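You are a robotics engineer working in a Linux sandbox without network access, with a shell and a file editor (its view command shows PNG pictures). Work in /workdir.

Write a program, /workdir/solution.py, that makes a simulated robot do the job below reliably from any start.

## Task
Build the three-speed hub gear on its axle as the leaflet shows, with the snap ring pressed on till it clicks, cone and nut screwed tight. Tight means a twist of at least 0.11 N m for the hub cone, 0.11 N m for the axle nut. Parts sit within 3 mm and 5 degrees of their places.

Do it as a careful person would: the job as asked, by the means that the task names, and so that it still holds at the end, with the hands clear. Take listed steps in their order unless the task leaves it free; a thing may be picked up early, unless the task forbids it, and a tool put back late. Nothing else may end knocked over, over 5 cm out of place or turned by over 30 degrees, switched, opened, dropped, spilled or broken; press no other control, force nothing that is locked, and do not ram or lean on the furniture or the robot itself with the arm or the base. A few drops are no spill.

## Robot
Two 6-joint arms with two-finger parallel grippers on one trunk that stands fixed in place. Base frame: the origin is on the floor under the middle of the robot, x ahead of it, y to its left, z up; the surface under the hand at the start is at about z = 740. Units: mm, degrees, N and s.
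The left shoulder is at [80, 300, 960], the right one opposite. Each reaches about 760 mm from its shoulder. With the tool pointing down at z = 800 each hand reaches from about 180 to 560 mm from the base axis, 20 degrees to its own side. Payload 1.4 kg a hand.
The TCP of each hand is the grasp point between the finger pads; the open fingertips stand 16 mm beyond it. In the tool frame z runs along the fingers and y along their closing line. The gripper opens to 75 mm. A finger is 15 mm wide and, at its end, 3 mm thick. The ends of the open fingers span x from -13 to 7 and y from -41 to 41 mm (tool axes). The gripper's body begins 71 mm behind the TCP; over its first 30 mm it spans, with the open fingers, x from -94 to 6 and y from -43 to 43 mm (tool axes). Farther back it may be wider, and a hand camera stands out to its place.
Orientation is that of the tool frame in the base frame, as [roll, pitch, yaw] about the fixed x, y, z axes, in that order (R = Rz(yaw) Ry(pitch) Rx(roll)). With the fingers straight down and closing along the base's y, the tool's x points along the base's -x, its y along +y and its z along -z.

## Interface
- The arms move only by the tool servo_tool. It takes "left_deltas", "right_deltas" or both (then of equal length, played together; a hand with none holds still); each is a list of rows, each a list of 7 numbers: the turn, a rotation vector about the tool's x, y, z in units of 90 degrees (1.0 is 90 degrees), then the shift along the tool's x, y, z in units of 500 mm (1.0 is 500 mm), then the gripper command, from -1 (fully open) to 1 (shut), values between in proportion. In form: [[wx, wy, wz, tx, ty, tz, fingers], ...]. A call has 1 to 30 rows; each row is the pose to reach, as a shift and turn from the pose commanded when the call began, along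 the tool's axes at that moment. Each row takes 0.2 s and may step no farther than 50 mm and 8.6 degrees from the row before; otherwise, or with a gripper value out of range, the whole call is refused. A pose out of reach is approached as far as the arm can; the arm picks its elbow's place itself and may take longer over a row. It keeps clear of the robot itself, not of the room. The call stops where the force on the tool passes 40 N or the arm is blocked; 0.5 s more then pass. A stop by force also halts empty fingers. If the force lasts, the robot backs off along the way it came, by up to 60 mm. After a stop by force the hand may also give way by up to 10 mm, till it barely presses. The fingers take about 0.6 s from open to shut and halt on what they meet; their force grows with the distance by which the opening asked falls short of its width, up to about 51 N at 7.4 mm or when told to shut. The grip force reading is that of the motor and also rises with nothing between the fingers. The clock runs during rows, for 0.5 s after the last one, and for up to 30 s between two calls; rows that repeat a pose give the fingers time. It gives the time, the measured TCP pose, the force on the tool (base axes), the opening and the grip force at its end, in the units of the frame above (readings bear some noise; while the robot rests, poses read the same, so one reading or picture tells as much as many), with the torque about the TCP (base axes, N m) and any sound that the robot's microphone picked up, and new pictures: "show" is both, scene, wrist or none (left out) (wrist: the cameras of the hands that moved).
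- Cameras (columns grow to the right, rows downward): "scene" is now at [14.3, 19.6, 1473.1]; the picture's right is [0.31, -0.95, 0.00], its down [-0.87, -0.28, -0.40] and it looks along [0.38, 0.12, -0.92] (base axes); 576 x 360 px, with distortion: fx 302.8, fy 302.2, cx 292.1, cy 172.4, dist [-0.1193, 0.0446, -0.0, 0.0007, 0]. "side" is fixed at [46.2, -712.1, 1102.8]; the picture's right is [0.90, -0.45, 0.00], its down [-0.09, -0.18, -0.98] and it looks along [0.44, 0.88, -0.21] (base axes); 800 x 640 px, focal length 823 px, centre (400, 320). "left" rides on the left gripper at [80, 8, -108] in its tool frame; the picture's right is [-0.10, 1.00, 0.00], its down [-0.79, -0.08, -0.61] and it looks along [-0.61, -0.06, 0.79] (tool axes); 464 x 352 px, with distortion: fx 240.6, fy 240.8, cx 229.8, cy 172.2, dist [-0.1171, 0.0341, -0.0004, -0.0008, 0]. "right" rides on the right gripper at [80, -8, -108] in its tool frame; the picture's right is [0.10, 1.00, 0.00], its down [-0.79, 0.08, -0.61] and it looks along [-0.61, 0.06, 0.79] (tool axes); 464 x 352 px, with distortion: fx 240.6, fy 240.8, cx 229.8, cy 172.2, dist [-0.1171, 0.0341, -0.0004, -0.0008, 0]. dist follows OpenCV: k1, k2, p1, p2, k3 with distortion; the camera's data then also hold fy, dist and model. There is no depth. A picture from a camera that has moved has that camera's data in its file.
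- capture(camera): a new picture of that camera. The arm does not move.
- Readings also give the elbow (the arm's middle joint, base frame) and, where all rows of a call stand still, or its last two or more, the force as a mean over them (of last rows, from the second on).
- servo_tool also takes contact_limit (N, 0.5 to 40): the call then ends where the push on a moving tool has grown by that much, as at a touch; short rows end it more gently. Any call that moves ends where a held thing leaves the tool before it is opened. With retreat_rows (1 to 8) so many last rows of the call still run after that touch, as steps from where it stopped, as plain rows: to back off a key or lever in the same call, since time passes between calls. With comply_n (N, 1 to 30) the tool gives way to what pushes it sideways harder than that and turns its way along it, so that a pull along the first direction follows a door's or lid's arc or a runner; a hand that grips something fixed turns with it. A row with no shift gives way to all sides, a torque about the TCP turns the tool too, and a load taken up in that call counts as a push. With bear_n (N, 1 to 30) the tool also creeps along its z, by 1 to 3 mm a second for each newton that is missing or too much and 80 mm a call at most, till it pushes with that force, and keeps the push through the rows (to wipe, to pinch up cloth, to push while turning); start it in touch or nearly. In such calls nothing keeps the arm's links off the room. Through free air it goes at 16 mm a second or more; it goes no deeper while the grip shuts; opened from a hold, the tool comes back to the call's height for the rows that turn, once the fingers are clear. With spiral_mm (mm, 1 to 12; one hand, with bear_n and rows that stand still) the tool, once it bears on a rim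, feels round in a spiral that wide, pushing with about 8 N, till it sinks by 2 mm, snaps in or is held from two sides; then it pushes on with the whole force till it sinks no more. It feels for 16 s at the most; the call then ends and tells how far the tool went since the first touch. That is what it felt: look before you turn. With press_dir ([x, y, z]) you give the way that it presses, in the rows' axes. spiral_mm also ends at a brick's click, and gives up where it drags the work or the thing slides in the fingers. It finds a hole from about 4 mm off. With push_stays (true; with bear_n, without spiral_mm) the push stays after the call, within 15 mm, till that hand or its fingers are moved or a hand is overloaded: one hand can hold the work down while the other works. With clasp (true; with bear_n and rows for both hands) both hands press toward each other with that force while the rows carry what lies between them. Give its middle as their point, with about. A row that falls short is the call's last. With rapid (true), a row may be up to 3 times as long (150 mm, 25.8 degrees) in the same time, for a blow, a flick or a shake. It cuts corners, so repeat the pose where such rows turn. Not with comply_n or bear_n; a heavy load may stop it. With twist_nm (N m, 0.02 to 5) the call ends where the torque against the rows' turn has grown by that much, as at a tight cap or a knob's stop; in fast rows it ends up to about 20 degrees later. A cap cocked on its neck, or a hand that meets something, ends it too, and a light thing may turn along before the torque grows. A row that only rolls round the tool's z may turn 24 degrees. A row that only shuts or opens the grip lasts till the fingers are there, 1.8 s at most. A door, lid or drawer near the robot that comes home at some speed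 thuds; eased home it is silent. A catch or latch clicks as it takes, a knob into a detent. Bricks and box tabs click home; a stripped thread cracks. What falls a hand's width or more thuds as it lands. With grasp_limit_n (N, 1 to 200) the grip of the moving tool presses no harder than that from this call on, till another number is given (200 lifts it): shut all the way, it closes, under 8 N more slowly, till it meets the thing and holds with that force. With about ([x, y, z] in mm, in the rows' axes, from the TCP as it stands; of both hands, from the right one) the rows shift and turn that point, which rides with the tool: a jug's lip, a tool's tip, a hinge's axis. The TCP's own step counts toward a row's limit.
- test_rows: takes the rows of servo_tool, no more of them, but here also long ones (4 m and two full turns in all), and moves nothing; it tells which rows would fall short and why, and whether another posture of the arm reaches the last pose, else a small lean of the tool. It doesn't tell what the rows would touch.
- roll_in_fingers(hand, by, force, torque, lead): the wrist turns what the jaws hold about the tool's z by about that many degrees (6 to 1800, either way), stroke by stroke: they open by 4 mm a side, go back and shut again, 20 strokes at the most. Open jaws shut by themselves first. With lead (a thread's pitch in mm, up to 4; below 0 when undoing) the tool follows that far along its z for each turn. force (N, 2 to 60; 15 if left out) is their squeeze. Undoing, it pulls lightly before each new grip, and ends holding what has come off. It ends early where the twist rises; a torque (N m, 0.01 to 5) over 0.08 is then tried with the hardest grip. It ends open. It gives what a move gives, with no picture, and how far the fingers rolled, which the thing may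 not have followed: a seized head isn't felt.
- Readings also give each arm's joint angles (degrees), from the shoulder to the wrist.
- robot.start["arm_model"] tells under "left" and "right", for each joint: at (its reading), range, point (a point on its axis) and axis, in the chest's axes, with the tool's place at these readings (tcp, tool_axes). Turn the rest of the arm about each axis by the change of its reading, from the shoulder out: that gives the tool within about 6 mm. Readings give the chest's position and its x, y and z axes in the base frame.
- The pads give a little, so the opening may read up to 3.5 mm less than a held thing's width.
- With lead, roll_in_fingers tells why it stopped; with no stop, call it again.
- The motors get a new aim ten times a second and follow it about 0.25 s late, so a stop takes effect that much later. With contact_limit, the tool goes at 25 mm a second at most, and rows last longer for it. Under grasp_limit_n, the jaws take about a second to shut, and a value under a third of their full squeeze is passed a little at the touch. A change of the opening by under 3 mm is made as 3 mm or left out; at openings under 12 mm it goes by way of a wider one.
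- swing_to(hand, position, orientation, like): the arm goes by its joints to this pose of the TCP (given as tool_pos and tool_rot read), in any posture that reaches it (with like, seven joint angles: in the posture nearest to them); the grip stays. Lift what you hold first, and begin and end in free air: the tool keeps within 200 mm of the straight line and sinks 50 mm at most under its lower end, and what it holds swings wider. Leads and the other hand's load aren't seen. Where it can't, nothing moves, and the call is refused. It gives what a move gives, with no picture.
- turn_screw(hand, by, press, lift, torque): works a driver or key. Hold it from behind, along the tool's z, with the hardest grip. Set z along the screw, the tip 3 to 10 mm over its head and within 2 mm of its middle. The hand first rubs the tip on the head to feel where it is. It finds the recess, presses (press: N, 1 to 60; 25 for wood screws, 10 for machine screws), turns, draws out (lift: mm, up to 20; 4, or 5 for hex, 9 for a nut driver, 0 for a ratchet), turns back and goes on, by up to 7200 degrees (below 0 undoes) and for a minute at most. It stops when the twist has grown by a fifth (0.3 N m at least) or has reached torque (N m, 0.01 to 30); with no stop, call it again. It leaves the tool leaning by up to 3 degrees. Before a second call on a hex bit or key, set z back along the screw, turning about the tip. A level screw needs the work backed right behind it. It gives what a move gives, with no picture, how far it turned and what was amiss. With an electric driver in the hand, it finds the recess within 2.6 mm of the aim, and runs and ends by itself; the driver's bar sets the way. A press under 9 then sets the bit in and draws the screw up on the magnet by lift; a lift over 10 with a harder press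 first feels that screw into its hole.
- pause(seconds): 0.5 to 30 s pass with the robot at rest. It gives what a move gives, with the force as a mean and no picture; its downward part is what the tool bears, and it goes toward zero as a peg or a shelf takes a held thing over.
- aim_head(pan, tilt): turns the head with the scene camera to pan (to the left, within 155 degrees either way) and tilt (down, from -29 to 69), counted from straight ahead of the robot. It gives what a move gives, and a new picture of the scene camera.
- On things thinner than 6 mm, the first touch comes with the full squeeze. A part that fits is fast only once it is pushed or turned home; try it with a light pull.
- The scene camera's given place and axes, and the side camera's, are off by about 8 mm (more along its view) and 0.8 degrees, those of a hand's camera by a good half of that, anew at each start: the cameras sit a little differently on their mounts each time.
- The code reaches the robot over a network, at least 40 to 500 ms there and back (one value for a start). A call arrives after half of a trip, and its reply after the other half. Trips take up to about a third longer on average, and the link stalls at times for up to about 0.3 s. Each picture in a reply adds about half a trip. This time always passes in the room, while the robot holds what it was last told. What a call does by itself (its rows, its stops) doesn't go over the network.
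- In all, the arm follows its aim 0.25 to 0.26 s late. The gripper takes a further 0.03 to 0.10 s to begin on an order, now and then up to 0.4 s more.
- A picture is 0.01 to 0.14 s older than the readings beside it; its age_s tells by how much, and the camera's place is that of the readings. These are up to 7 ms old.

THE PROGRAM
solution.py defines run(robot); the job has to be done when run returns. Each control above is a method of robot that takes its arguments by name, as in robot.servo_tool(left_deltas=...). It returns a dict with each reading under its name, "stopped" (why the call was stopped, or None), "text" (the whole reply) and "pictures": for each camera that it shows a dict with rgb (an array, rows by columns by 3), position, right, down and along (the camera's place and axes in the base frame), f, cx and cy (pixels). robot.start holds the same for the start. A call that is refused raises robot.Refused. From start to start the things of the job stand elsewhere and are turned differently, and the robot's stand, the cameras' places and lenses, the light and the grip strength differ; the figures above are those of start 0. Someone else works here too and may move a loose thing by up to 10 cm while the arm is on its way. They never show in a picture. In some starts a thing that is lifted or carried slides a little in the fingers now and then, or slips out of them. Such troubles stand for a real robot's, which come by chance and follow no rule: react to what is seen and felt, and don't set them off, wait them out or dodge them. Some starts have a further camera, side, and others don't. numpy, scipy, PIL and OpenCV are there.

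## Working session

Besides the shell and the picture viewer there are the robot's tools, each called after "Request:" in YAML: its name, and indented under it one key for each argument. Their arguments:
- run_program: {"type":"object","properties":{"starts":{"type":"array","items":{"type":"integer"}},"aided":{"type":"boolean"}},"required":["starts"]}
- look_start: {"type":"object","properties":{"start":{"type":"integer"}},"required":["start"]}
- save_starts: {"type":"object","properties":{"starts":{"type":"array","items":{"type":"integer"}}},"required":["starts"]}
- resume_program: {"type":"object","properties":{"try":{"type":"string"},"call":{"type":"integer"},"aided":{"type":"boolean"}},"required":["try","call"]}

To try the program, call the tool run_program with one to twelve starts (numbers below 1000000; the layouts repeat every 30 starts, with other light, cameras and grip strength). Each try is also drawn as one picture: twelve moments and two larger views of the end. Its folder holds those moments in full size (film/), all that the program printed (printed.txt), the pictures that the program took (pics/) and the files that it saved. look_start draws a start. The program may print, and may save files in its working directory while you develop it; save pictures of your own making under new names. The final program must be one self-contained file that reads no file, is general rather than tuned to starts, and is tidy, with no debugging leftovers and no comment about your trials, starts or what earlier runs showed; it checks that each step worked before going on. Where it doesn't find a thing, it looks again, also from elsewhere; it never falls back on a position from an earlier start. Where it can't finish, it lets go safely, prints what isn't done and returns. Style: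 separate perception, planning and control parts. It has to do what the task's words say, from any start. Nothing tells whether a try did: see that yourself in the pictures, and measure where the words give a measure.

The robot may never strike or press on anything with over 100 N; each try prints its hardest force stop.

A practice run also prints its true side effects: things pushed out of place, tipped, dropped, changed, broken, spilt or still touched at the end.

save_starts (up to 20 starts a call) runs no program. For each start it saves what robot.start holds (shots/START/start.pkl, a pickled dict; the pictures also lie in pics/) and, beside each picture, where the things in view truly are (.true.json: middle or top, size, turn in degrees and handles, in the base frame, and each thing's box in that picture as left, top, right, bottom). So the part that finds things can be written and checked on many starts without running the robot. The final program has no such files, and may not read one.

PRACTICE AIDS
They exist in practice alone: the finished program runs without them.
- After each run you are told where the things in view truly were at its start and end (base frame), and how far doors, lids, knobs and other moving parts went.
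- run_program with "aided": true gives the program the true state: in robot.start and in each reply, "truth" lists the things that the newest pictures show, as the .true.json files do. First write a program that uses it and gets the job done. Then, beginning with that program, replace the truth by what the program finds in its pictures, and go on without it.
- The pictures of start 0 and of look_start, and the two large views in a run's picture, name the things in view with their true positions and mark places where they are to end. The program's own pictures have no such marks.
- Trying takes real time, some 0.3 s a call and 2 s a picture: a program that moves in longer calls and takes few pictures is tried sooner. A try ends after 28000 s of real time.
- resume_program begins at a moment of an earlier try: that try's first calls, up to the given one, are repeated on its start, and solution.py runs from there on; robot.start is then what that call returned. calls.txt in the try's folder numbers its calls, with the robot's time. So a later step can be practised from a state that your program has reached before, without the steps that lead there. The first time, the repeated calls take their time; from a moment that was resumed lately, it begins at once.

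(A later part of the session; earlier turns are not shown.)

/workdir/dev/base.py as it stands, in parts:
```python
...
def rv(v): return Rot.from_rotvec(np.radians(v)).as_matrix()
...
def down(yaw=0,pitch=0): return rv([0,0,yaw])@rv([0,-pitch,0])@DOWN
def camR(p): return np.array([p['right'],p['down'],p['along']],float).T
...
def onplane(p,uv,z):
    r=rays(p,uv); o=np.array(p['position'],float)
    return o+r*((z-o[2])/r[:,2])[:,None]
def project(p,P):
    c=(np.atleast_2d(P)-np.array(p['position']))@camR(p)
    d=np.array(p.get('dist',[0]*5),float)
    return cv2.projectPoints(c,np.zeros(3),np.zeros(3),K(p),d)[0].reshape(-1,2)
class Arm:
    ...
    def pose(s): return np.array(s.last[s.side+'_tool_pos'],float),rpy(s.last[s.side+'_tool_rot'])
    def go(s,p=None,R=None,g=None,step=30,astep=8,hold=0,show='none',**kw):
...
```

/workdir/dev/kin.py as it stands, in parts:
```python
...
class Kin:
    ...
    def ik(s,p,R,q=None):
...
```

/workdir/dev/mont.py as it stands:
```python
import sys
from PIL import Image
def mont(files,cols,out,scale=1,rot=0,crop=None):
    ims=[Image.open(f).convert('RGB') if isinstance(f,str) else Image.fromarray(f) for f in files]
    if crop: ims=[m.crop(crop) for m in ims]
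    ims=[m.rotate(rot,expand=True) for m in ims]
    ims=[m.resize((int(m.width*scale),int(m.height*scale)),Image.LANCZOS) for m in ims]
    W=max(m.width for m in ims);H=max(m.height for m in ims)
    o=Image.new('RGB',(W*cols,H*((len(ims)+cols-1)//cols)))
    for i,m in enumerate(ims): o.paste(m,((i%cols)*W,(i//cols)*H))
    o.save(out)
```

View /workdir/pics/a.png

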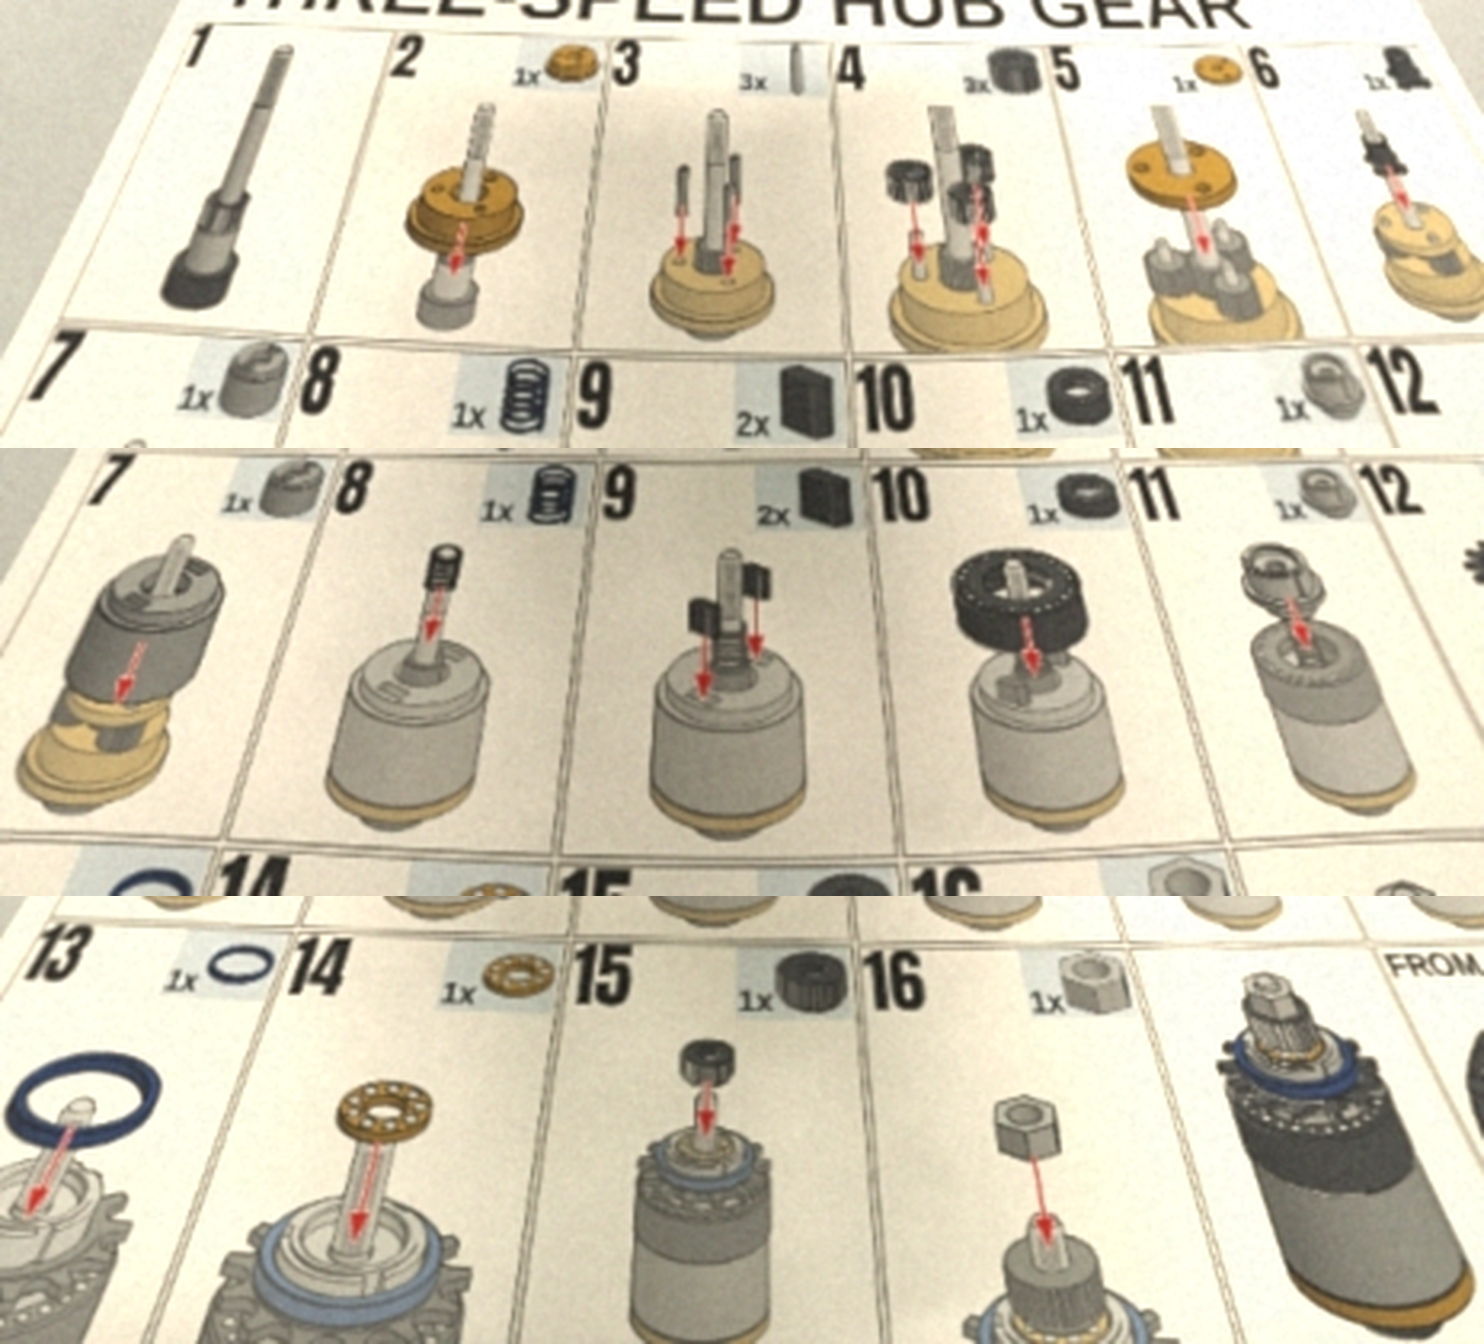

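```bash
cd /workdir && python3 -c "
from PIL import Image
import glob
for f in ['runs/004_start4/film.png']+sorted(glob.glob('runs/004_start4/film/*')): print(f,Image.open(f).size)"
```

```text
runs/004_start4/film.png (1280, 1000)
runs/004_start4/film/00_0s.png (640, 400)
runs/004_start4/film/01_7s.png (640, 400)
runs/004_start4/film/02_7s.png (640, 400)
runs/004_start4/film/03_13s.png (640, 400)
runs/004_start4/film/04_19s.png (640, 400)
runs/004_start4/film/05_19s.png (640, 400)
runs/004_start4/film/06_25s.png (640, 400)
runs/004_start4/film/07_25s.png (640, 400)
runs/004_start4/film/08_31s.png (640, 400)
runs/004_start4/film/09_37s.png (640, 400)
runs/004_start4/film/10_37s.png (640, 400)
runs/004_start4/film/11_40s.png (640, 400)
```

View /workdir/runs/004_start4/film.png

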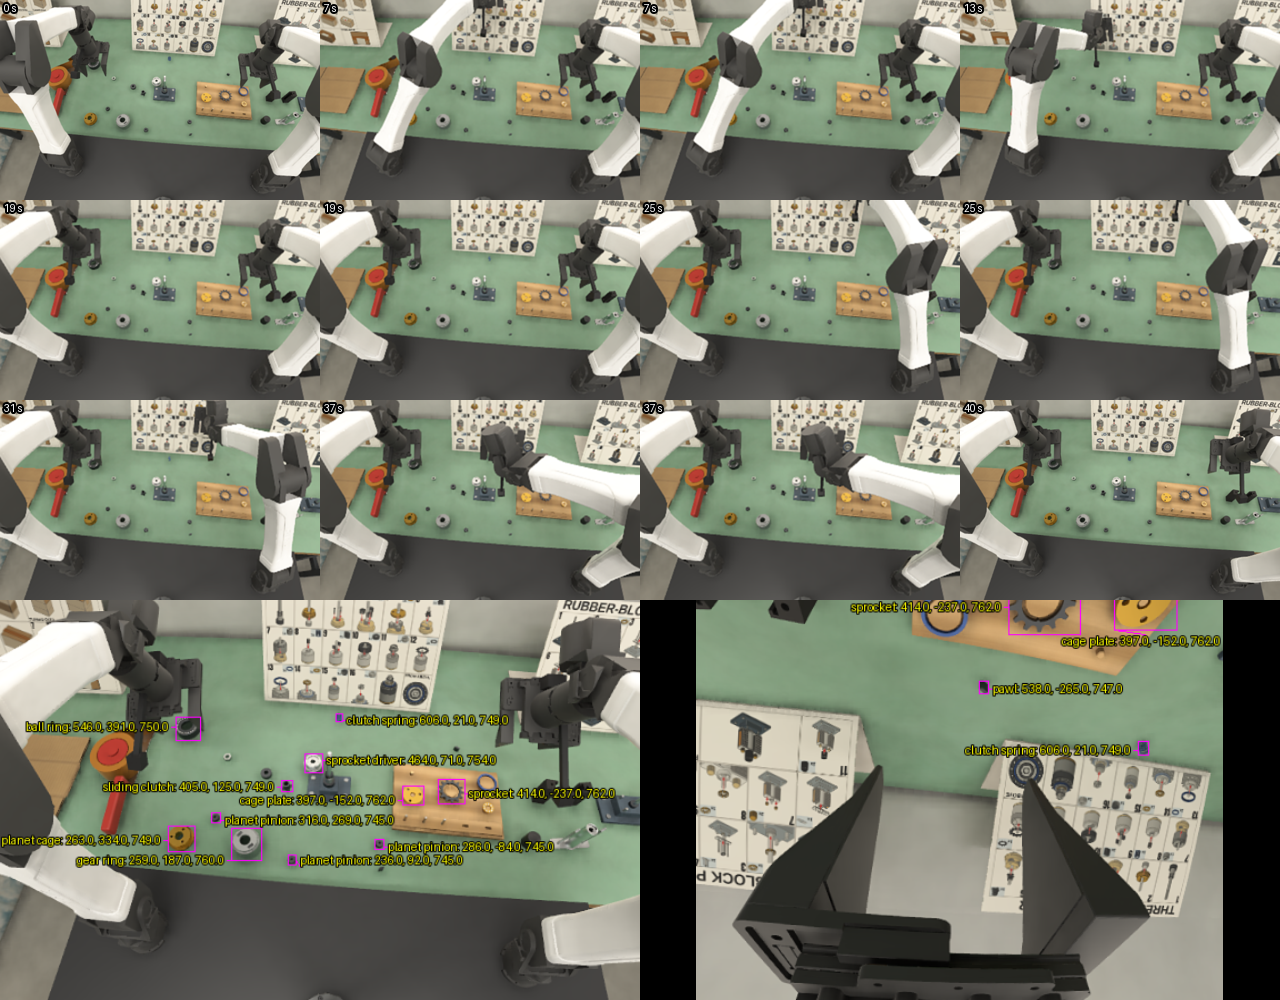

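```bash
cd /workdir && cat > solution.py <<'E'
import sys; sys.path.insert(0,'/workdir/dev')
from kin import *
def run(robot):
    sc=robot.start['pictures']['scene']
    nut,cone,race,snap=onplane(sc,[(204,141),(239,156),(440,187),(438,165)],750)
    T={'left':[('cage',263,334,750),('gear',259,187,765),('pinion',316,269,745),('clutch',405,125,750),('ballring',546,391,750),('nut',*nut),('cone',*cone),('driver',464,71,760)],
       'right':[('pawl',232,-89,747),('pin',339,-176,765),('plate',397,-152,762),('sprocket',414,-237,762),('race',*race),('snap',*snap),('slots',337,-270,750)]}
    for side in T:
        A=Arm(robot,side);k=Kin(robot.start,side);sg=1 if side=='left' else -1
        for name,*P in T[side]:
            P=np.array(P,float)
            az=np.degrees(np.arctan2(P[1]-300*sg,P[0]-60))
            for pitch in (-8,42):
                if name=='driver': pitch=min(pitch,20)
                R=down(az,pitch); z=805 if side=='right' or name in('cage','gear') else 795
                if name=='driver': z=900
                cam=R@[80,8*sg,-108]; d=R@[-np.sin(np.radians(12)),0,np.cos(np.radians(12))]
                p=P+d*(z+cam[2]-P[2])/d[2]-cam
                if k.ik(p,R)[1]>.5: print('skip',name,pitch);continue
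                A.go([A.p[0],A.p[1],max(A.p[2],850)])
                A.go([p[0],p[1],max(z,850)],R)
                A.go(p,R,hold=1); e=p-A.pose()[0]
                r=A.go(p+e,R,show='wrist',hold=1); pic=r['pictures'][side]
                pickle.dump((P,pic,r[side+'_joint angles']),open(f'v_{name}_{pitch}.pkl','wb'))
        A.go([A.p[0],A.p[1],930]); A.go([350,300*sg,930],down())
E
```

```text
(no output)
```

Request:
run_program:
  starts: [4]

```text
start 4: the program ran to its end; ended at 178 s after 112 calls; force stops 0; side effects: none; picture: runs/005_start4/film.png
truly, at the start (base frame, mm): planet cage middle [263.0, 334.0, 749.0], turned -109.0 degrees; pinion pin middle [340.0, -136.0, 764.0], turned -92.0 degrees; planet pinion middle [286.0, -84.0, 745.0], turned -31.0 degrees; pinion pin middle [339.0, -176.0, 764.0], turned -92.0 degrees; planet pinion middle [236.0, 92.0, 745.0], turned 133.0 degrees; pinion pin middle [338.0, -216.0, 764.0], turned -92.0 degrees; planet pinion middle [316.0, 269.0, 745.0], turned -37.0 degrees; cage plate middle [397.0, -152.0, 762.0], turned -52.0 degrees; sliding clutch middle [405.0, 125.0, 749.0], turned 28.0 degrees; gear ring middle [259.0, 187.0, 760.0], turned 139.0 degrees; clutch spring middle [606.0, 21.0, 749.0], turned 138.0 degrees; pawl middle [538.0, -265.0, 747.0], turned -127.0 degrees; pawl middle [232.0, -89.0, 747.0], turned -75.0 degrees; ball ring middle [546.0, 391.0, 750.0], turned -89.0 degrees; sprocket driver middle [464.0, 71.0, 754.0], turned 112.0 degrees; sprocket middle [414.0, -237.0, 762.0], turned -82.0 degrees
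truly, at the end (base frame, mm): planet cage middle [263.0, 334.0, 749.0], turned -109.0 degrees; pinion pin middle [340.0, -136.0, 764.0], turned -92.0 degrees; planet pinion middle [286.0, -84.0, 745.0], turned -31.0 degrees; pinion pin middle [339.0, -176.0, 764.0], turned -92.0 degrees; planet pinion middle [236.0, 92.0, 745.0], turned 133.0 degrees; pinion pin middle [338.0, -216.0, 764.0], turned -92.0 degrees; planet pinion middle [316.0, 269.0, 745.0], turned -37.0 degrees; cage plate middle [397.0, -152.0, 762.0], turned -52.0 degrees; sliding clutch middle [405.0, 125.0, 749.0], turned 28.0 degrees; gear ring middle [259.0, 187.0, 760.0], turned 139.0 degrees; clutch spring middle [606.0, 21.0, 749.0], turned 138.0 degrees; pawl middle [538.0, -265.0, 747.0], turned -127.0 degrees; pawl middle [232.0, -89.0, 747.0], turned -75.0 degrees; ball ring middle [546.0, 391.0, 750.0], turned -89.0 degrees; sprocket driver middle [464.0, 71.0, 754.0], turned 112.0 degrees; sprocket middle [414.0, -237.0, 762.0], turned -82.0 degrees
skip ballring -8
skip nut -8
skip driver -8
```

```bash
cd /workdir && python3 -c "
import sys,glob; sys.path.insert(0,'dev')
from mont import *
from base import *
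d=sorted(glob.glob('runs/*_start4'))[-1]
L=[]
for f in sorted(glob.glob(d+'/v_*.pkl')):
    P,p,q=pickle.load(open(f,'rb')); u,v=project(p,P)[0]
    D=np.linalg.norm(P-p['position'])
    m=cv2.getRectSubPix(p['rgb'],(150,120),(u,v))[::-1,::-1]
    m=cv2.resize(m,None,fx=2,fy=2,interpolation=cv2.INTER_CUBIC)
    cv2.putText(m,f.split('/v_')[1][:-4]+' %d'%D,(2,14),0,.5,(255,0,0)); L.append(m)
mont(L,6,'pics/a.png')"
```

```text
(no output)
```

View /workdir/pics/a.png

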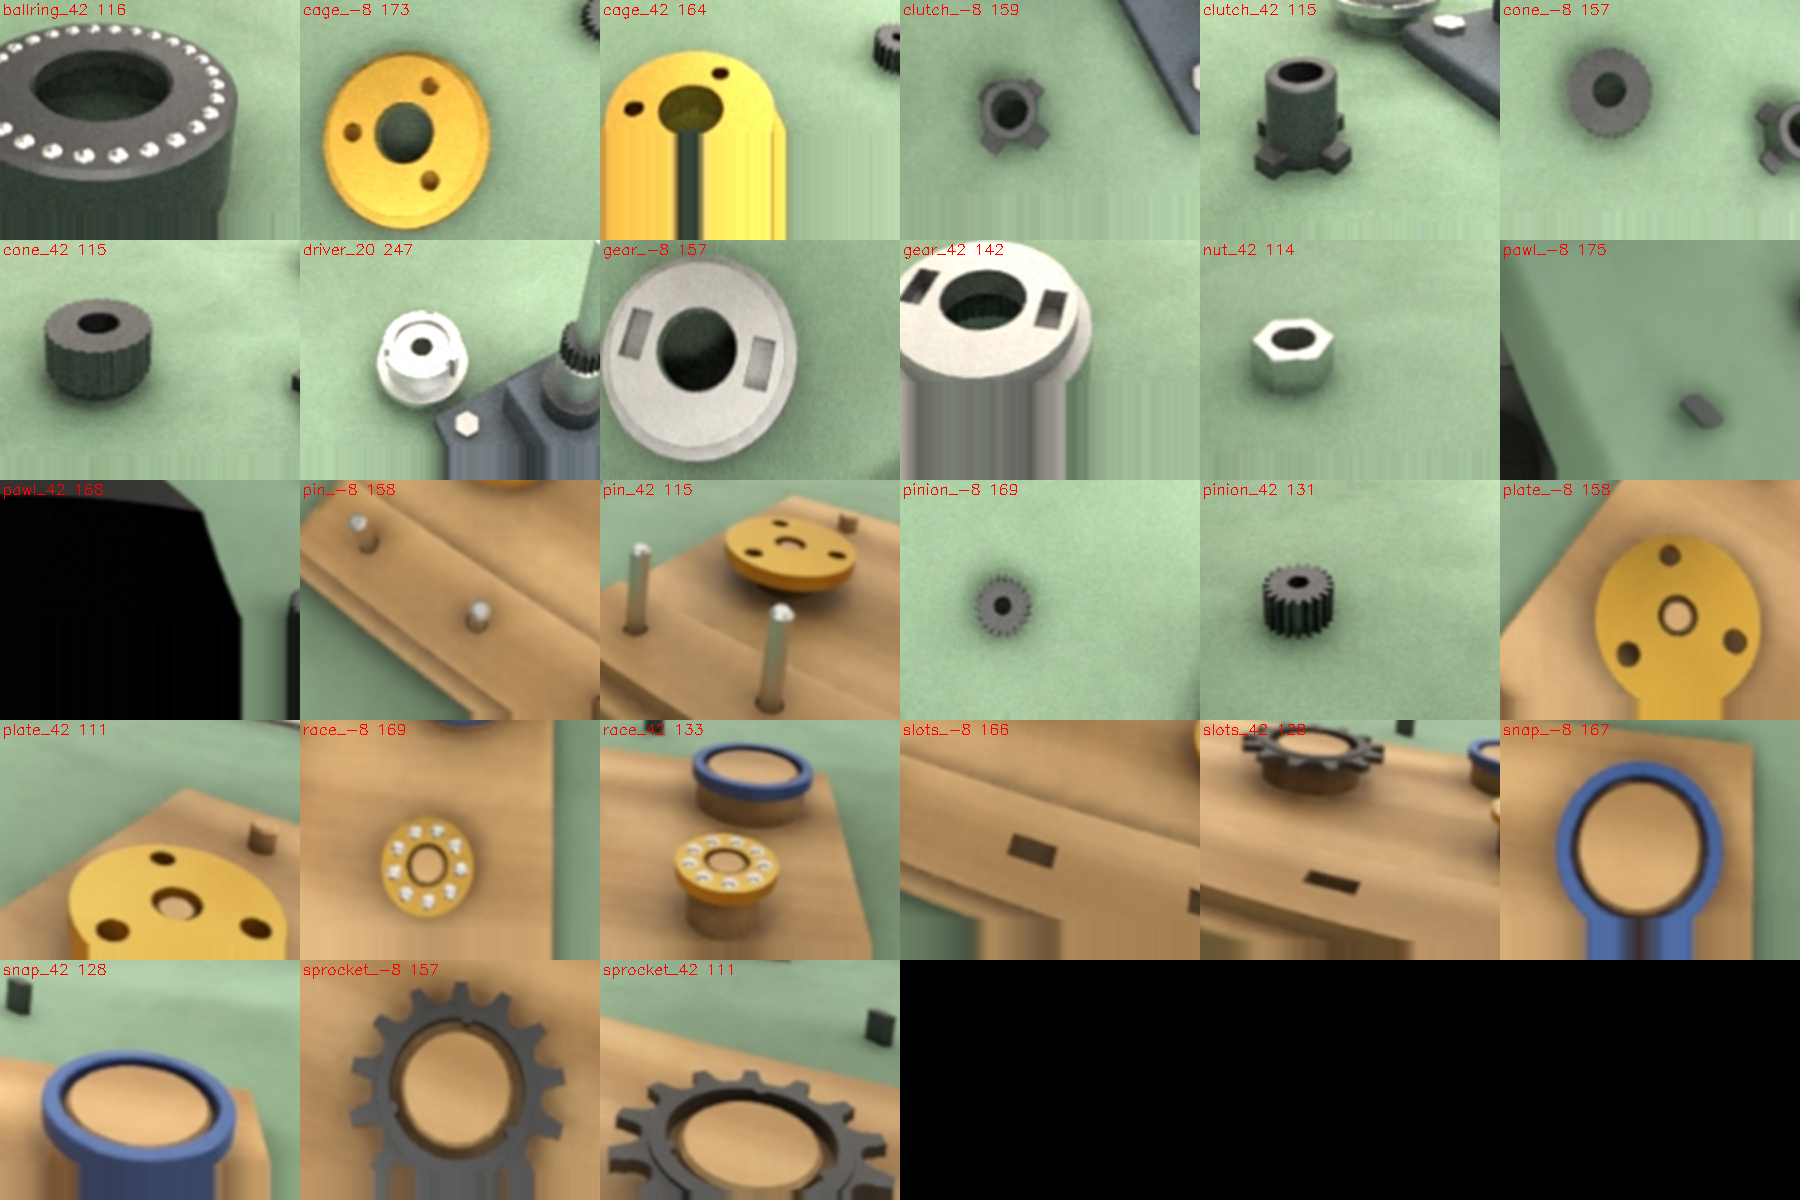

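```bash
cd /workdir && ls -la --time-style=full-iso runs/005_start4 | head -8; cat > dev/truecam.py <<'E'
from kin import *
from scipy.optimize import least_squares
def corners(t,mode):
    sx,sy,sz=np.array(t['size'])/2
    if mode=='box': P=np.array([[a*sx,b*sy,c*sz] for a in(-1,1) for b in(-1,1) for c in(-1,1)])
    else:
        a=np.linspace(0,2*np.pi,24,endpoint=False); P=np.r_[np.c_[sx*np.cos(a),sy*np.sin(a),0*a+sz],np.c_[sx*np.cos(a),sy*np.sin(a),0*a-sz]]
    return P@rv([0,0,t['yaw']]).T+t['centre']
def moved(p,x):
    R=camR(p); q=dict(p); R2=R@rv(x[:3]); q['position']=np.array(p['position'])+R@x[3:6]
    q['right'],q['down'],q['along']=R2.T; return q
def truecam(p,things,mode='box'):
    H,W=p['rgb'].shape[:2]
    T=[t for t in things if 'box' in t and not t['tilt']]
    C=[corners(t,mode) for t in T]; B=np.array([t['box'] for t in T],float)
    if len(T)<3: return None
    ok=(B>1)&(B<np.array([W,H,W,H])-2)
    def res(x):
        q=moved(p,x); o=[]
        for c in C:
            uv=project(q,c); o.append(np.r_[uv.min(0),uv.max(0)])
        return (np.array(o)-B)[ok]
    r=least_squares(res,np.zeros(6),loss='soft_l1',f_scale=.7)
    return moved(p,r.x),r.x,r.fun,len(T)
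if __name__=='__main__':
    np.set_printoptions(precision=1,suppress=True,linewidth=200)
    for mode in('box','cyl'):
      for i in range(3):
        s=pickle.load(open(f'../shots/{i}/start.pkl','rb'))
        for c in ('scene','left','right'):
            th=json.load(open(f'../shots/{i}/pics/000_{c}.true.json'))['things']
            o=truecam(s['pictures'][c],th,mode)
            if o: print(mode,i,c,o[1],o[3],np.abs(o[2]).mean().round(2),np.median(np.abs(o[2])).round(2))
E
cd dev; python3 truecam.py
```

```text
total 14492
drwxr-xr-x 4 agent agent    4096 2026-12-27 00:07:20.604663707 +0000 .
drwxr-xr-x 5 agent agent    4096 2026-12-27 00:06:26.892661744 +0000 ..
-rw-r--r-- 1 agent agent    2396 1970-01-01 00:00:00.000000000 +0000 calls.txt
drwxr-xr-x 2 agent agent    4096 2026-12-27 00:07:20.596663707 +0000 film
-rw-r--r-- 1 agent agent 1537773 1970-01-01 00:00:00.000000000 +0000 film.png
drwxr-xr-x 2 agent agent    4096 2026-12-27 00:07:14.899107980 +0000 pics
-rw-r--r-- 1 agent agent      44 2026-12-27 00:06:48.424662531 +0000 printed.txt
box 0 scene [ 0.6 -0.1  1.1 -2.8  6.2 -8.7] 11 1.64 1.25
box 0 left [ 3.4  0.6 -0.1  0.2 18.2 -8.5] 8 5.29 2.81
box 0 right [ 2.2  1.3 -0.6 -7.8  7.  -4.5] 8 2.61 1.97
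box 1 scene [ -0.7   0.2   0.5   6.2 -26.6 -31.7] 11 1.35 1.28
box 1 left [ 2.8  0.7 -3.6  1.6  1.5  2. ] 11 3.02 1.89
box 1 right [ 3.4  1.4  1.3 -1.  13.8 -1.2] 7 3.36 1.27
box 2 scene [ -0.7   3.   -0.6 -43.5  -2.7 -11.1] 11 1.96 1.61
box 2 left [  3.9   0.8  -0.1  -1.6  30.2 -13. ] 8 5.14 2.95
box 2 right [-1.5  0.7  1.9 -0.7 -0.5  4.6] 8 1.64 0.97
cyl 0 scene [-0.1  0.1  1.1 -5.5 -3.5 -5.4] 11 0.44 0.33
cyl 0 left [ -0.2   2.1  -0.6 -11.1  -1.8  -3. ] 8 2.94 1.29
cyl 0 right [ 1.2  1.1  0.1 -0.7 -2.   0.6] 8 0.87 0.6
cyl 1 scene [ -1.3   0.2   0.3   6.2 -37.  -28.6] 11 0.44 0.32
cyl 1 left [ 3.2  0.3 -3.7  3.8  2.9  3.5] 11 1.94 0.8
cyl 1 right [ 4.4  2.3  1.5 -5.5 18.8  3.4] 7 1.96 0.85
cyl 2 scene [ -0.5   0.7  -0.4 -10.1  -1.1  -0.4] 11 0.46 0.32
cyl 2 left [ 0.6  0.4 -0.7 -1.2  8.2 -7.5] 8 2.45 1.21
cyl 2 right [-2.4  0.8  2.   0.6 -6.   8.9] 8 0.6 0.48
```

```bash
cd /workdir/dev && cat > fx.py <<'E'
from truecam import *
from mont import mont
L=[]
for i in range(30):
    s=pickle.load(open(f'../shots/{i}/start.pkl','rb'))
    th=json.load(open(f'../shots/{i}/pics/000_scene.true.json'))['things']
    o=truecam(s['pictures']['scene'],th,'cyl'); p=o[0]
    pl=[t for t in th if t['name']=='cage plate']
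    if not pl: print(i,'none'); continue
    pl=pl[0]; yaw=pl['yaw']+50; R=rv([0,0,yaw]); c=np.array(pl['centre'])
    u,v=np.meshgrid(np.arange(270,-200,-1.6),np.arange(130,-130,-1.6))
    P=np.c_[v.ravel(),u.ravel(),0*u.ravel()]@R.T+[c[0],c[1],748]
    uv=project(p,P).reshape(*u.shape,2).astype(np.float32)
    m=cv2.remap(p['rgb'],uv[...,0],uv[...,1],cv2.INTER_CUBIC); cv2.putText(m,str(i),(2,14),0,.5,(255,0,0))
    cv2.circle(m,(int((270-130)/1.6),int((130-20)/1.6)),2,(255,0,0),-1)
    L.append(m)
mont(L,5,'../pics/a.png')
E
python3 fx.py
```

```text
(no output)
```

View /workdir/pics/a.png

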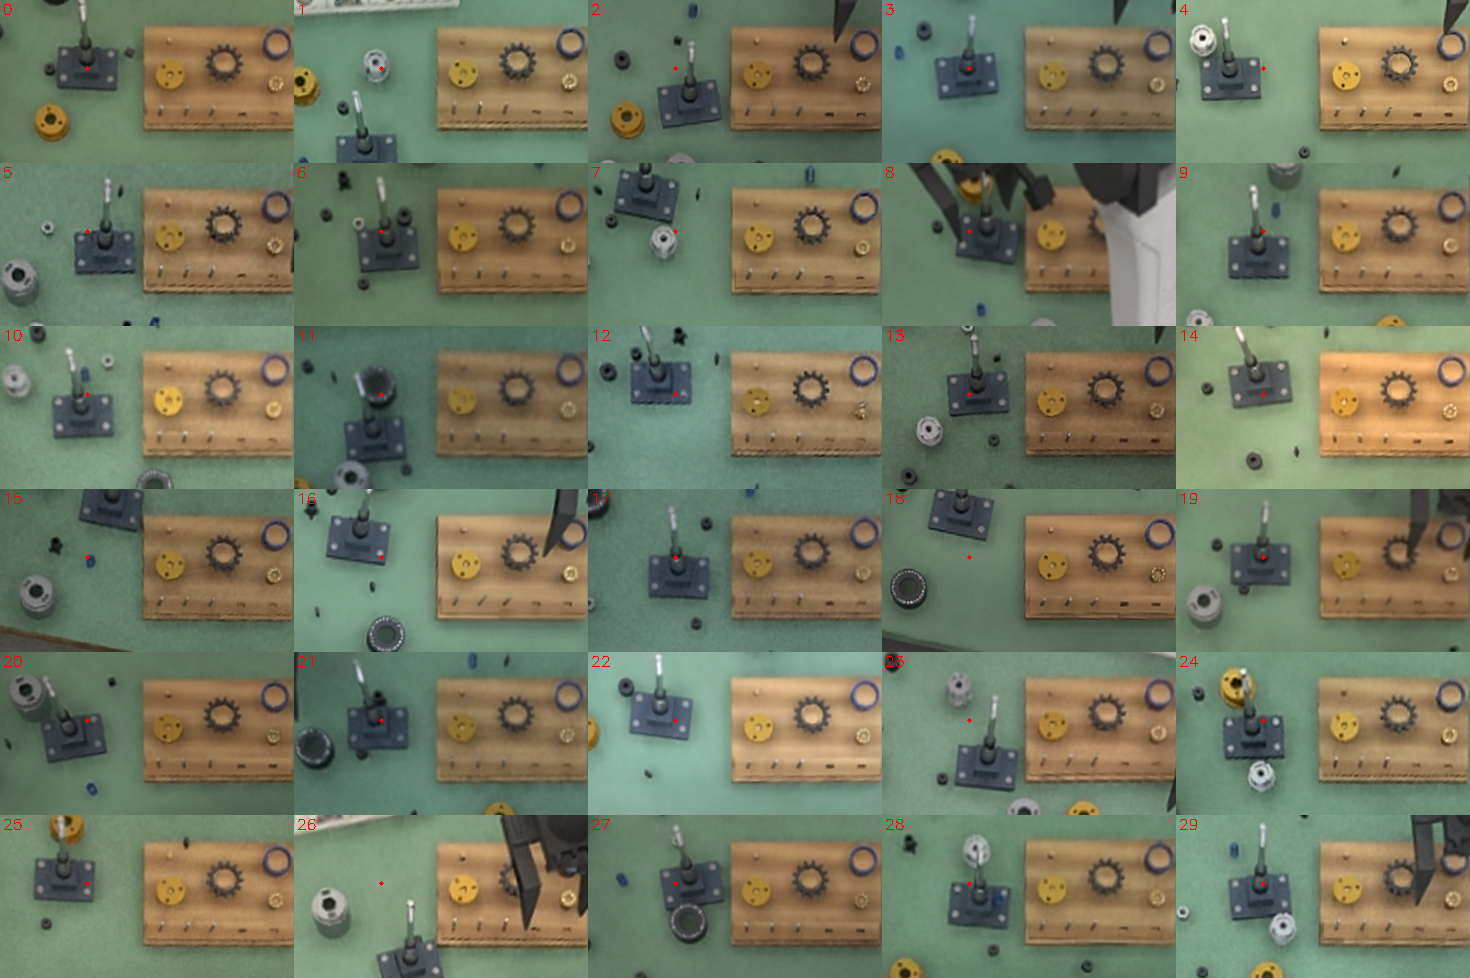

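```bash
cd /workdir && cat > solution.py <<'E'
import sys; sys.path.insert(0,'/workdir/dev')
from kin import *
LOG=[]
def rec(A,tag,r=None):
    r=r or A.last
    LOG.append(dict(tag=tag,side=A.side,cmd=(A.p.copy(),A.R.copy()),r={k:v for k,v in r.items() if k!='text'}))
def run(robot):
    L=Arm(robot,'left');Rr=Arm(robot,'right');kl=Kin(robot.start,'left');kr=Kin(robot.start,'right')
    # own fingers
    for A,sg in((L,1),(Rr,-1)):
        A.go([450,250*sg,1050],down(0,60))
        for g in(-1,-.5,0,.5,.85,1):
            A.go(g=g,hold=4,show='wrist'); rec(A,'own')
    # left fingers seen by right camera
    L.go([420,60,1000],down(-20,0),g=-.2)
    Rr.go([400,-90,1050],down(50,60),g=-1)
    for yaw in(-130,-100,-70,-40,-10,20,50,70):
        R=down(yaw,0)
        if kl.ik(L.p,R)[1]>.5: print('skip',yaw); continue
        L.go(R=R,hold=2)
        r=robot.capture(camera='right'); rec(L,'other',r)
    print(r['text'])
    L.go([400,300,950],down(0,20));Rr.go([400,-300,950],down(0,20))
    # servo steps
    for A,sg in((L,1),(Rr,-1)):
        p0=np.array([440,100*sg,900.]);A.go(p0,down(-28*sg,30),hold=2);rec(A,'s')
        for ax in range(3):
            for d in list(range(1,9))+list(range(7,-9,-1))+list(range(-7,1)):
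                A.go(p0+np.eye(3)[ax]*d*1.5);rec(A,'step%d'%ax)
        for i in range(3):
            A.last=robot.pause(seconds=1);rec(A,'pause')
        A.go([400,300*sg,950],down(0,20))
    pickle.dump((robot.start,LOG),open('log.pkl','wb'))
E
```

```text
(no output)
```

Request:
run_program:
  starts: [22]

```text
start 22: the program crashed; ended at 36 s after 16 calls; force stops 0; side effects: none; picture: runs/006_start22/film.png
truly, at the start (base frame, mm): planet cage middle [367.0, 202.0, 749.0], turned -143.0 degrees; pinion pin middle [340.0, -67.0, 764.0], turned -83.0 degrees; planet pinion middle [385.0, 293.0, 745.0], turned -172.0 degrees; pinion pin middle [345.0, -107.0, 764.0], turned -83.0 degrees; planet pinion middle [286.0, 314.0, 745.0], turned -116.0 degrees; pinion pin middle [351.0, -147.0, 764.0], turned -83.0 degrees; planet pinion middle [333.0, 283.0, 745.0], turned 171.0 degrees; cage plate middle [399.0, -75.0, 762.0], turned -43.0 degrees; sliding clutch middle [464.0, 270.0, 749.0], turned -107.0 degrees; gear ring middle [562.0, -63.0, 760.0], turned -72.0 degrees; clutch spring middle [251.0, -101.0, 749.0], turned 146.0 degrees; pawl middle [313.0, 89.0, 747.0], turned -122.0 degrees; pawl middle [239.0, -34.0, 747.0], turned 154.0 degrees; ball ring middle [338.0, 437.0, 750.0], turned 164.0 degrees; sprocket driver middle [538.0, 341.0, 754.0], turned 149.0 degrees; sprocket middle [429.0, -156.0, 762.0], turned -73.0 degrees
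truly, at the end (base frame, mm): planet cage middle [367.0, 202.0, 749.0], turned -143.0 degrees; pinion pin middle [340.0, -67.0, 764.0], turned -83.0 degrees; planet pinion middle [385.0, 293.0, 745.0], turned -172.0 degrees; pinion pin middle [345.0, -107.0, 764.0], turned -83.0 degrees; planet pinion middle [286.0, 314.0, 745.0], turned -116.0 degrees; pinion pin middle [351.0, -147.0, 764.0], turned -83.0 degrees; planet pinion middle [333.0, 283.0, 745.0], turned 171.0 degrees; cage plate middle [399.0, -75.0, 762.0], turned -43.0 degrees; sliding clutch middle [464.0, 270.0, 749.0], turned -107.0 degrees; gear ring middle [562.0, -63.0, 760.0], turned -72.0 degrees; clutch spring middle [251.0, -101.0, 749.0], turned 146.0 degrees; pawl middle [313.0, 89.0, 747.0], turned -122.0 degrees; pawl middle [239.0, -34.0, 747.0], turned 154.0 degrees; ball ring middle [338.0, 437.0, 750.0], turned 164.0 degrees; sprocket driver middle [538.0, 341.0, 754.0], turned 149.0 degrees; sprocket middle [429.0, -156.0, 762.0], turned -73.0 degrees
skip -130
skip -100
skip -70
skip -40
skip -10
skip 20
skip 50
skip 70
Traceback (most recent call last):
  File "solution.py", line 22, in run
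    print(r['text'])
          ^
UnboundLocalError: cannot access local variable 'r' where it is not associated with a value
```

```bash
cd /workdir && python3 -c "
import sys,glob; sys.path.insert(0,'dev')
from mont import *
from base import *
d=sorted(glob.glob('runs/*_start22'))[-1]
s,L=pickle.load(open(d+'/log.pkl','rb'))
im=[l['r']['pictures']['right']['rgb'] for l in L if l['tag']=='other']+[l['r']['pictures']['left']['rgb'] for l in L if l['tag']=='own' and l['side']=='left'][1::2]
mont(im,4,'pics/a.png',.9,180)"
```

```text
Traceback (most recent call last):
  File "<string>", line 6, in <module>
    s,L=pickle.load(open(d+'/log.pkl','rb'))
                    ~~~~^^^^^^^^^^^^^^^^^^^
FileNotFoundError: [Errno 2] No such file or directory: 'runs/006_start22/log.pkl'
```

View /workdir/pics/a.png

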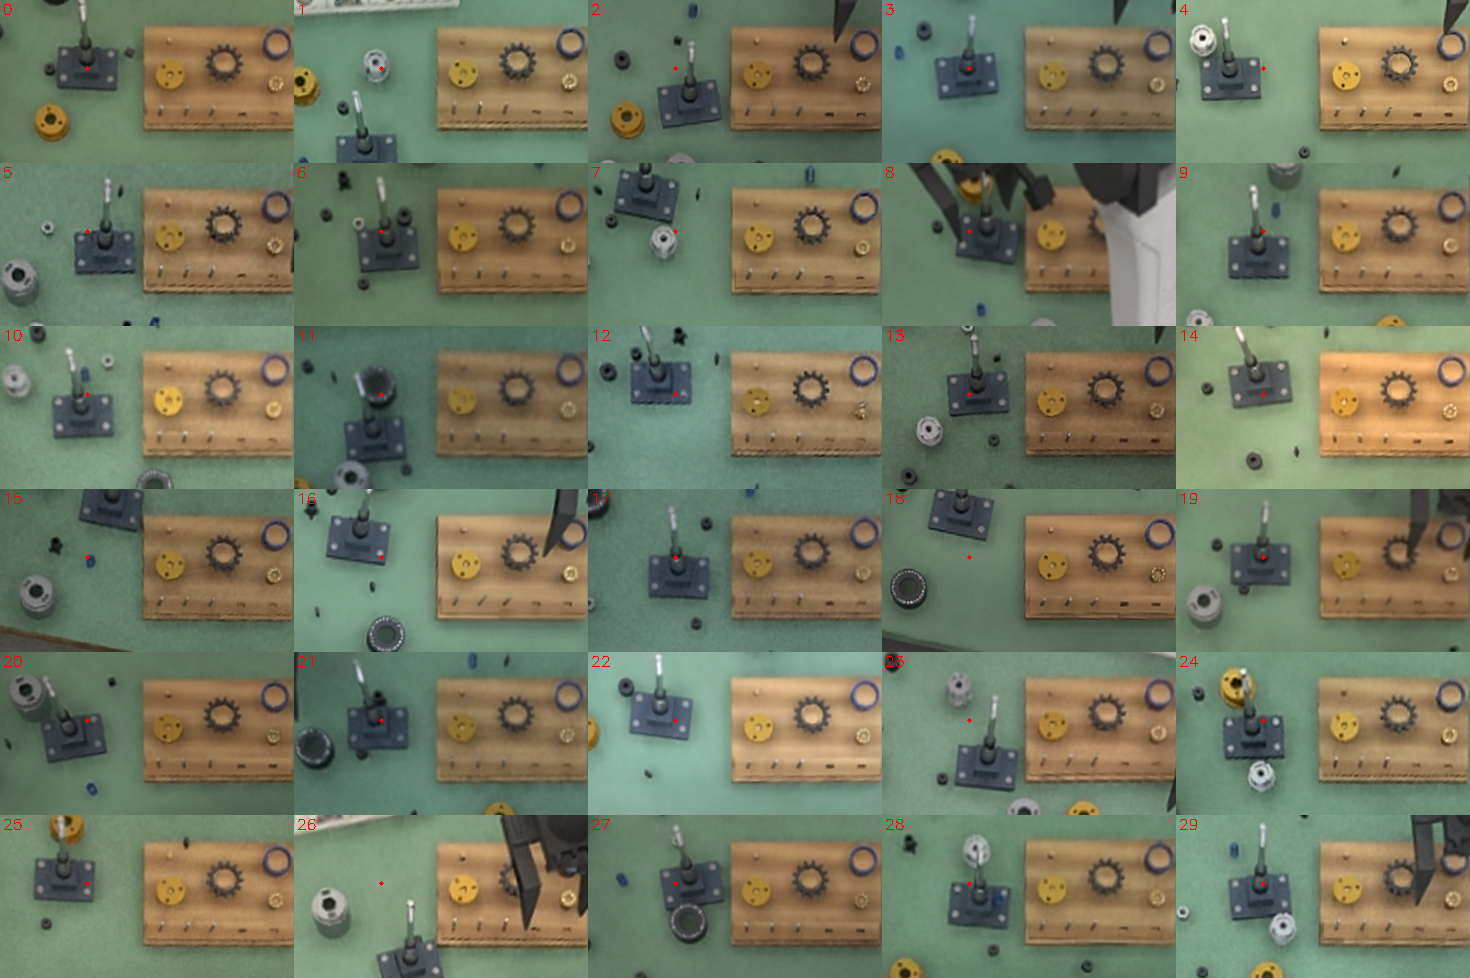

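```bash
cd /workdir && python3 - <<'E'
s=open('solution.py').read()
s=s.replace("L.go([420,60,1000],down(-20,0),g=-.2)","L.go([330,90,930],down(-20,10),g=-.2)").replace("Rr.go([400,-90,1050],down(50,60),g=-1)","Rr.go([330,-40,1030],down(80,55),g=-1)").replace("R=down(yaw,0)","R=down(-35,10)@rv([0,0,-yaw-35])").replace("    print(r['text'])\n","")
open('solution.py','w').write(s)
import sys; sys.path.insert(0,'dev')
from kin import *
st=pickle.load(open('shots/22/start.pkl','rb'));kl=Kin(st,'left');kr=Kin(st,'right')
print(kr.ik(np.array([330,-40,1030.]),down(80,55)))
for yaw in(-130,-100,-70,-40,-10,20,50,70): print(kl.ik(np.array([330,90,930.]),down(-35,10)@rv([0,0,-yaw-35])))
E
```

```text
(array([ 31.00123515,  -6.56735995, 111.87367879,  31.55803173,
        51.81480081, -33.41592597]), 0)
(array([ 46.16552047,   7.89510237, 108.57217962,  53.71624761,
        91.92763297, -83.99929784]), 0)
(array([ 44.77286793,  12.17552963, 102.59226675,  55.3720567 ,
        91.68957221, -55.37218466]), 0)
(array([ 41.93760132,  15.2217165 ,  98.08319145,  56.76370083,
        91.20250218, -28.16611722]), 0)
(array([38.37089924, 16.39311871, 96.26516004, 57.35527946, 90.58568228,
       -1.67962555]), 0)
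(array([34.76032638, 15.43860359, 97.6562527 , 56.90176474, 89.95935026,
       24.76456726]), 0)
(array([ 31.78939988,  12.5577377 , 101.86913752,  55.58536746,
        89.44253768,  51.8378812 ]), 0)
(array([ 30.17616054,   8.36735165, 107.72729404,  53.936803  ,
        89.16504637,  80.24973021]), 0)
(array([ 30.18933987,   5.29188232, 111.81132686,  52.92825396,
        89.16750222, 100.26270814]), 0)
```

Request:
run_program:
  starts: [22]

```text
start 22: the program ran to its end; ended at 289 s after 236 calls; force stops 0; side effects: none; picture: runs/007_start22/film.png
truly, at the start (base frame, mm): planet cage middle [367.0, 202.0, 749.0], turned -143.0 degrees; pinion pin middle [340.0, -67.0, 764.0], turned -83.0 degrees; planet pinion middle [385.0, 293.0, 745.0], turned -172.0 degrees; pinion pin middle [345.0, -107.0, 764.0], turned -83.0 degrees; planet pinion middle [286.0, 314.0, 745.0], turned -116.0 degrees; pinion pin middle [351.0, -147.0, 764.0], turned -83.0 degrees; planet pinion middle [333.0, 283.0, 745.0], turned 171.0 degrees; cage plate middle [399.0, -75.0, 762.0], turned -43.0 degrees; sliding clutch middle [464.0, 270.0, 749.0], turned -107.0 degrees; gear ring middle [562.0, -63.0, 760.0], turned -72.0 degrees; clutch spring middle [251.0, -101.0, 749.0], turned 146.0 degrees; pawl middle [313.0, 89.0, 747.0], turned -122.0 degrees; pawl middle [239.0, -34.0, 747.0], turned 154.0 degrees; ball ring middle [338.0, 437.0, 750.0], turned 164.0 degrees; sprocket driver middle [538.0, 341.0, 754.0], turned 149.0 degrees; sprocket middle [429.0, -156.0, 762.0], turned -73.0 degrees
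truly, at the end (base frame, mm): planet cage middle [367.0, 202.0, 749.0], turned -143.0 degrees; pinion pin middle [340.0, -67.0, 764.0], turned -83.0 degrees; planet pinion middle [385.0, 293.0, 745.0], turned -172.0 degrees; pinion pin middle [345.0, -107.0, 764.0], turned -83.0 degrees; planet pinion middle [286.0, 314.0, 745.0], turned -116.0 degrees; pinion pin middle [351.0, -147.0, 764.0], turned -83.0 degrees; planet pinion middle [333.0, 283.0, 745.0], turned 171.0 degrees; cage plate middle [399.0, -75.0, 762.0], turned -43.0 degrees; sliding clutch middle [464.0, 270.0, 749.0], turned -107.0 degrees; gear ring middle [562.0, -63.0, 760.0], turned -72.0 degrees; clutch spring middle [251.0, -101.0, 749.0], turned 146.0 degrees; pawl middle [313.0, 89.0, 747.0], turned -122.0 degrees; pawl middle [239.0, -34.0, 747.0], turned 154.0 degrees; ball ring middle [338.0, 437.0, 750.0], turned 164.0 degrees; sprocket driver middle [538.0, 341.0, 754.0], turned 149.0 degrees; sprocket middle [429.0, -156.0, 762.0], turned -73.0 degrees
```

```bash
cd /workdir && python3 -c "
import sys,glob; sys.path.insert(0,'dev')
from mont import *
from base import *
d=sorted(glob.glob('runs/*_start22'))[-1]
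s,L=pickle.load(open(d+'/log.pkl','rb'))
im=[l['r']['pictures']['right']['rgb'] for l in L if l['tag']=='other']+[l['r']['pictures']['left']['rgb'] for l in L if l['tag']=='own' and l['side']=='left'][1::2]
mont(im,4,'pics/a.png',.9,180);print(len(im))"
```

```text
11
```

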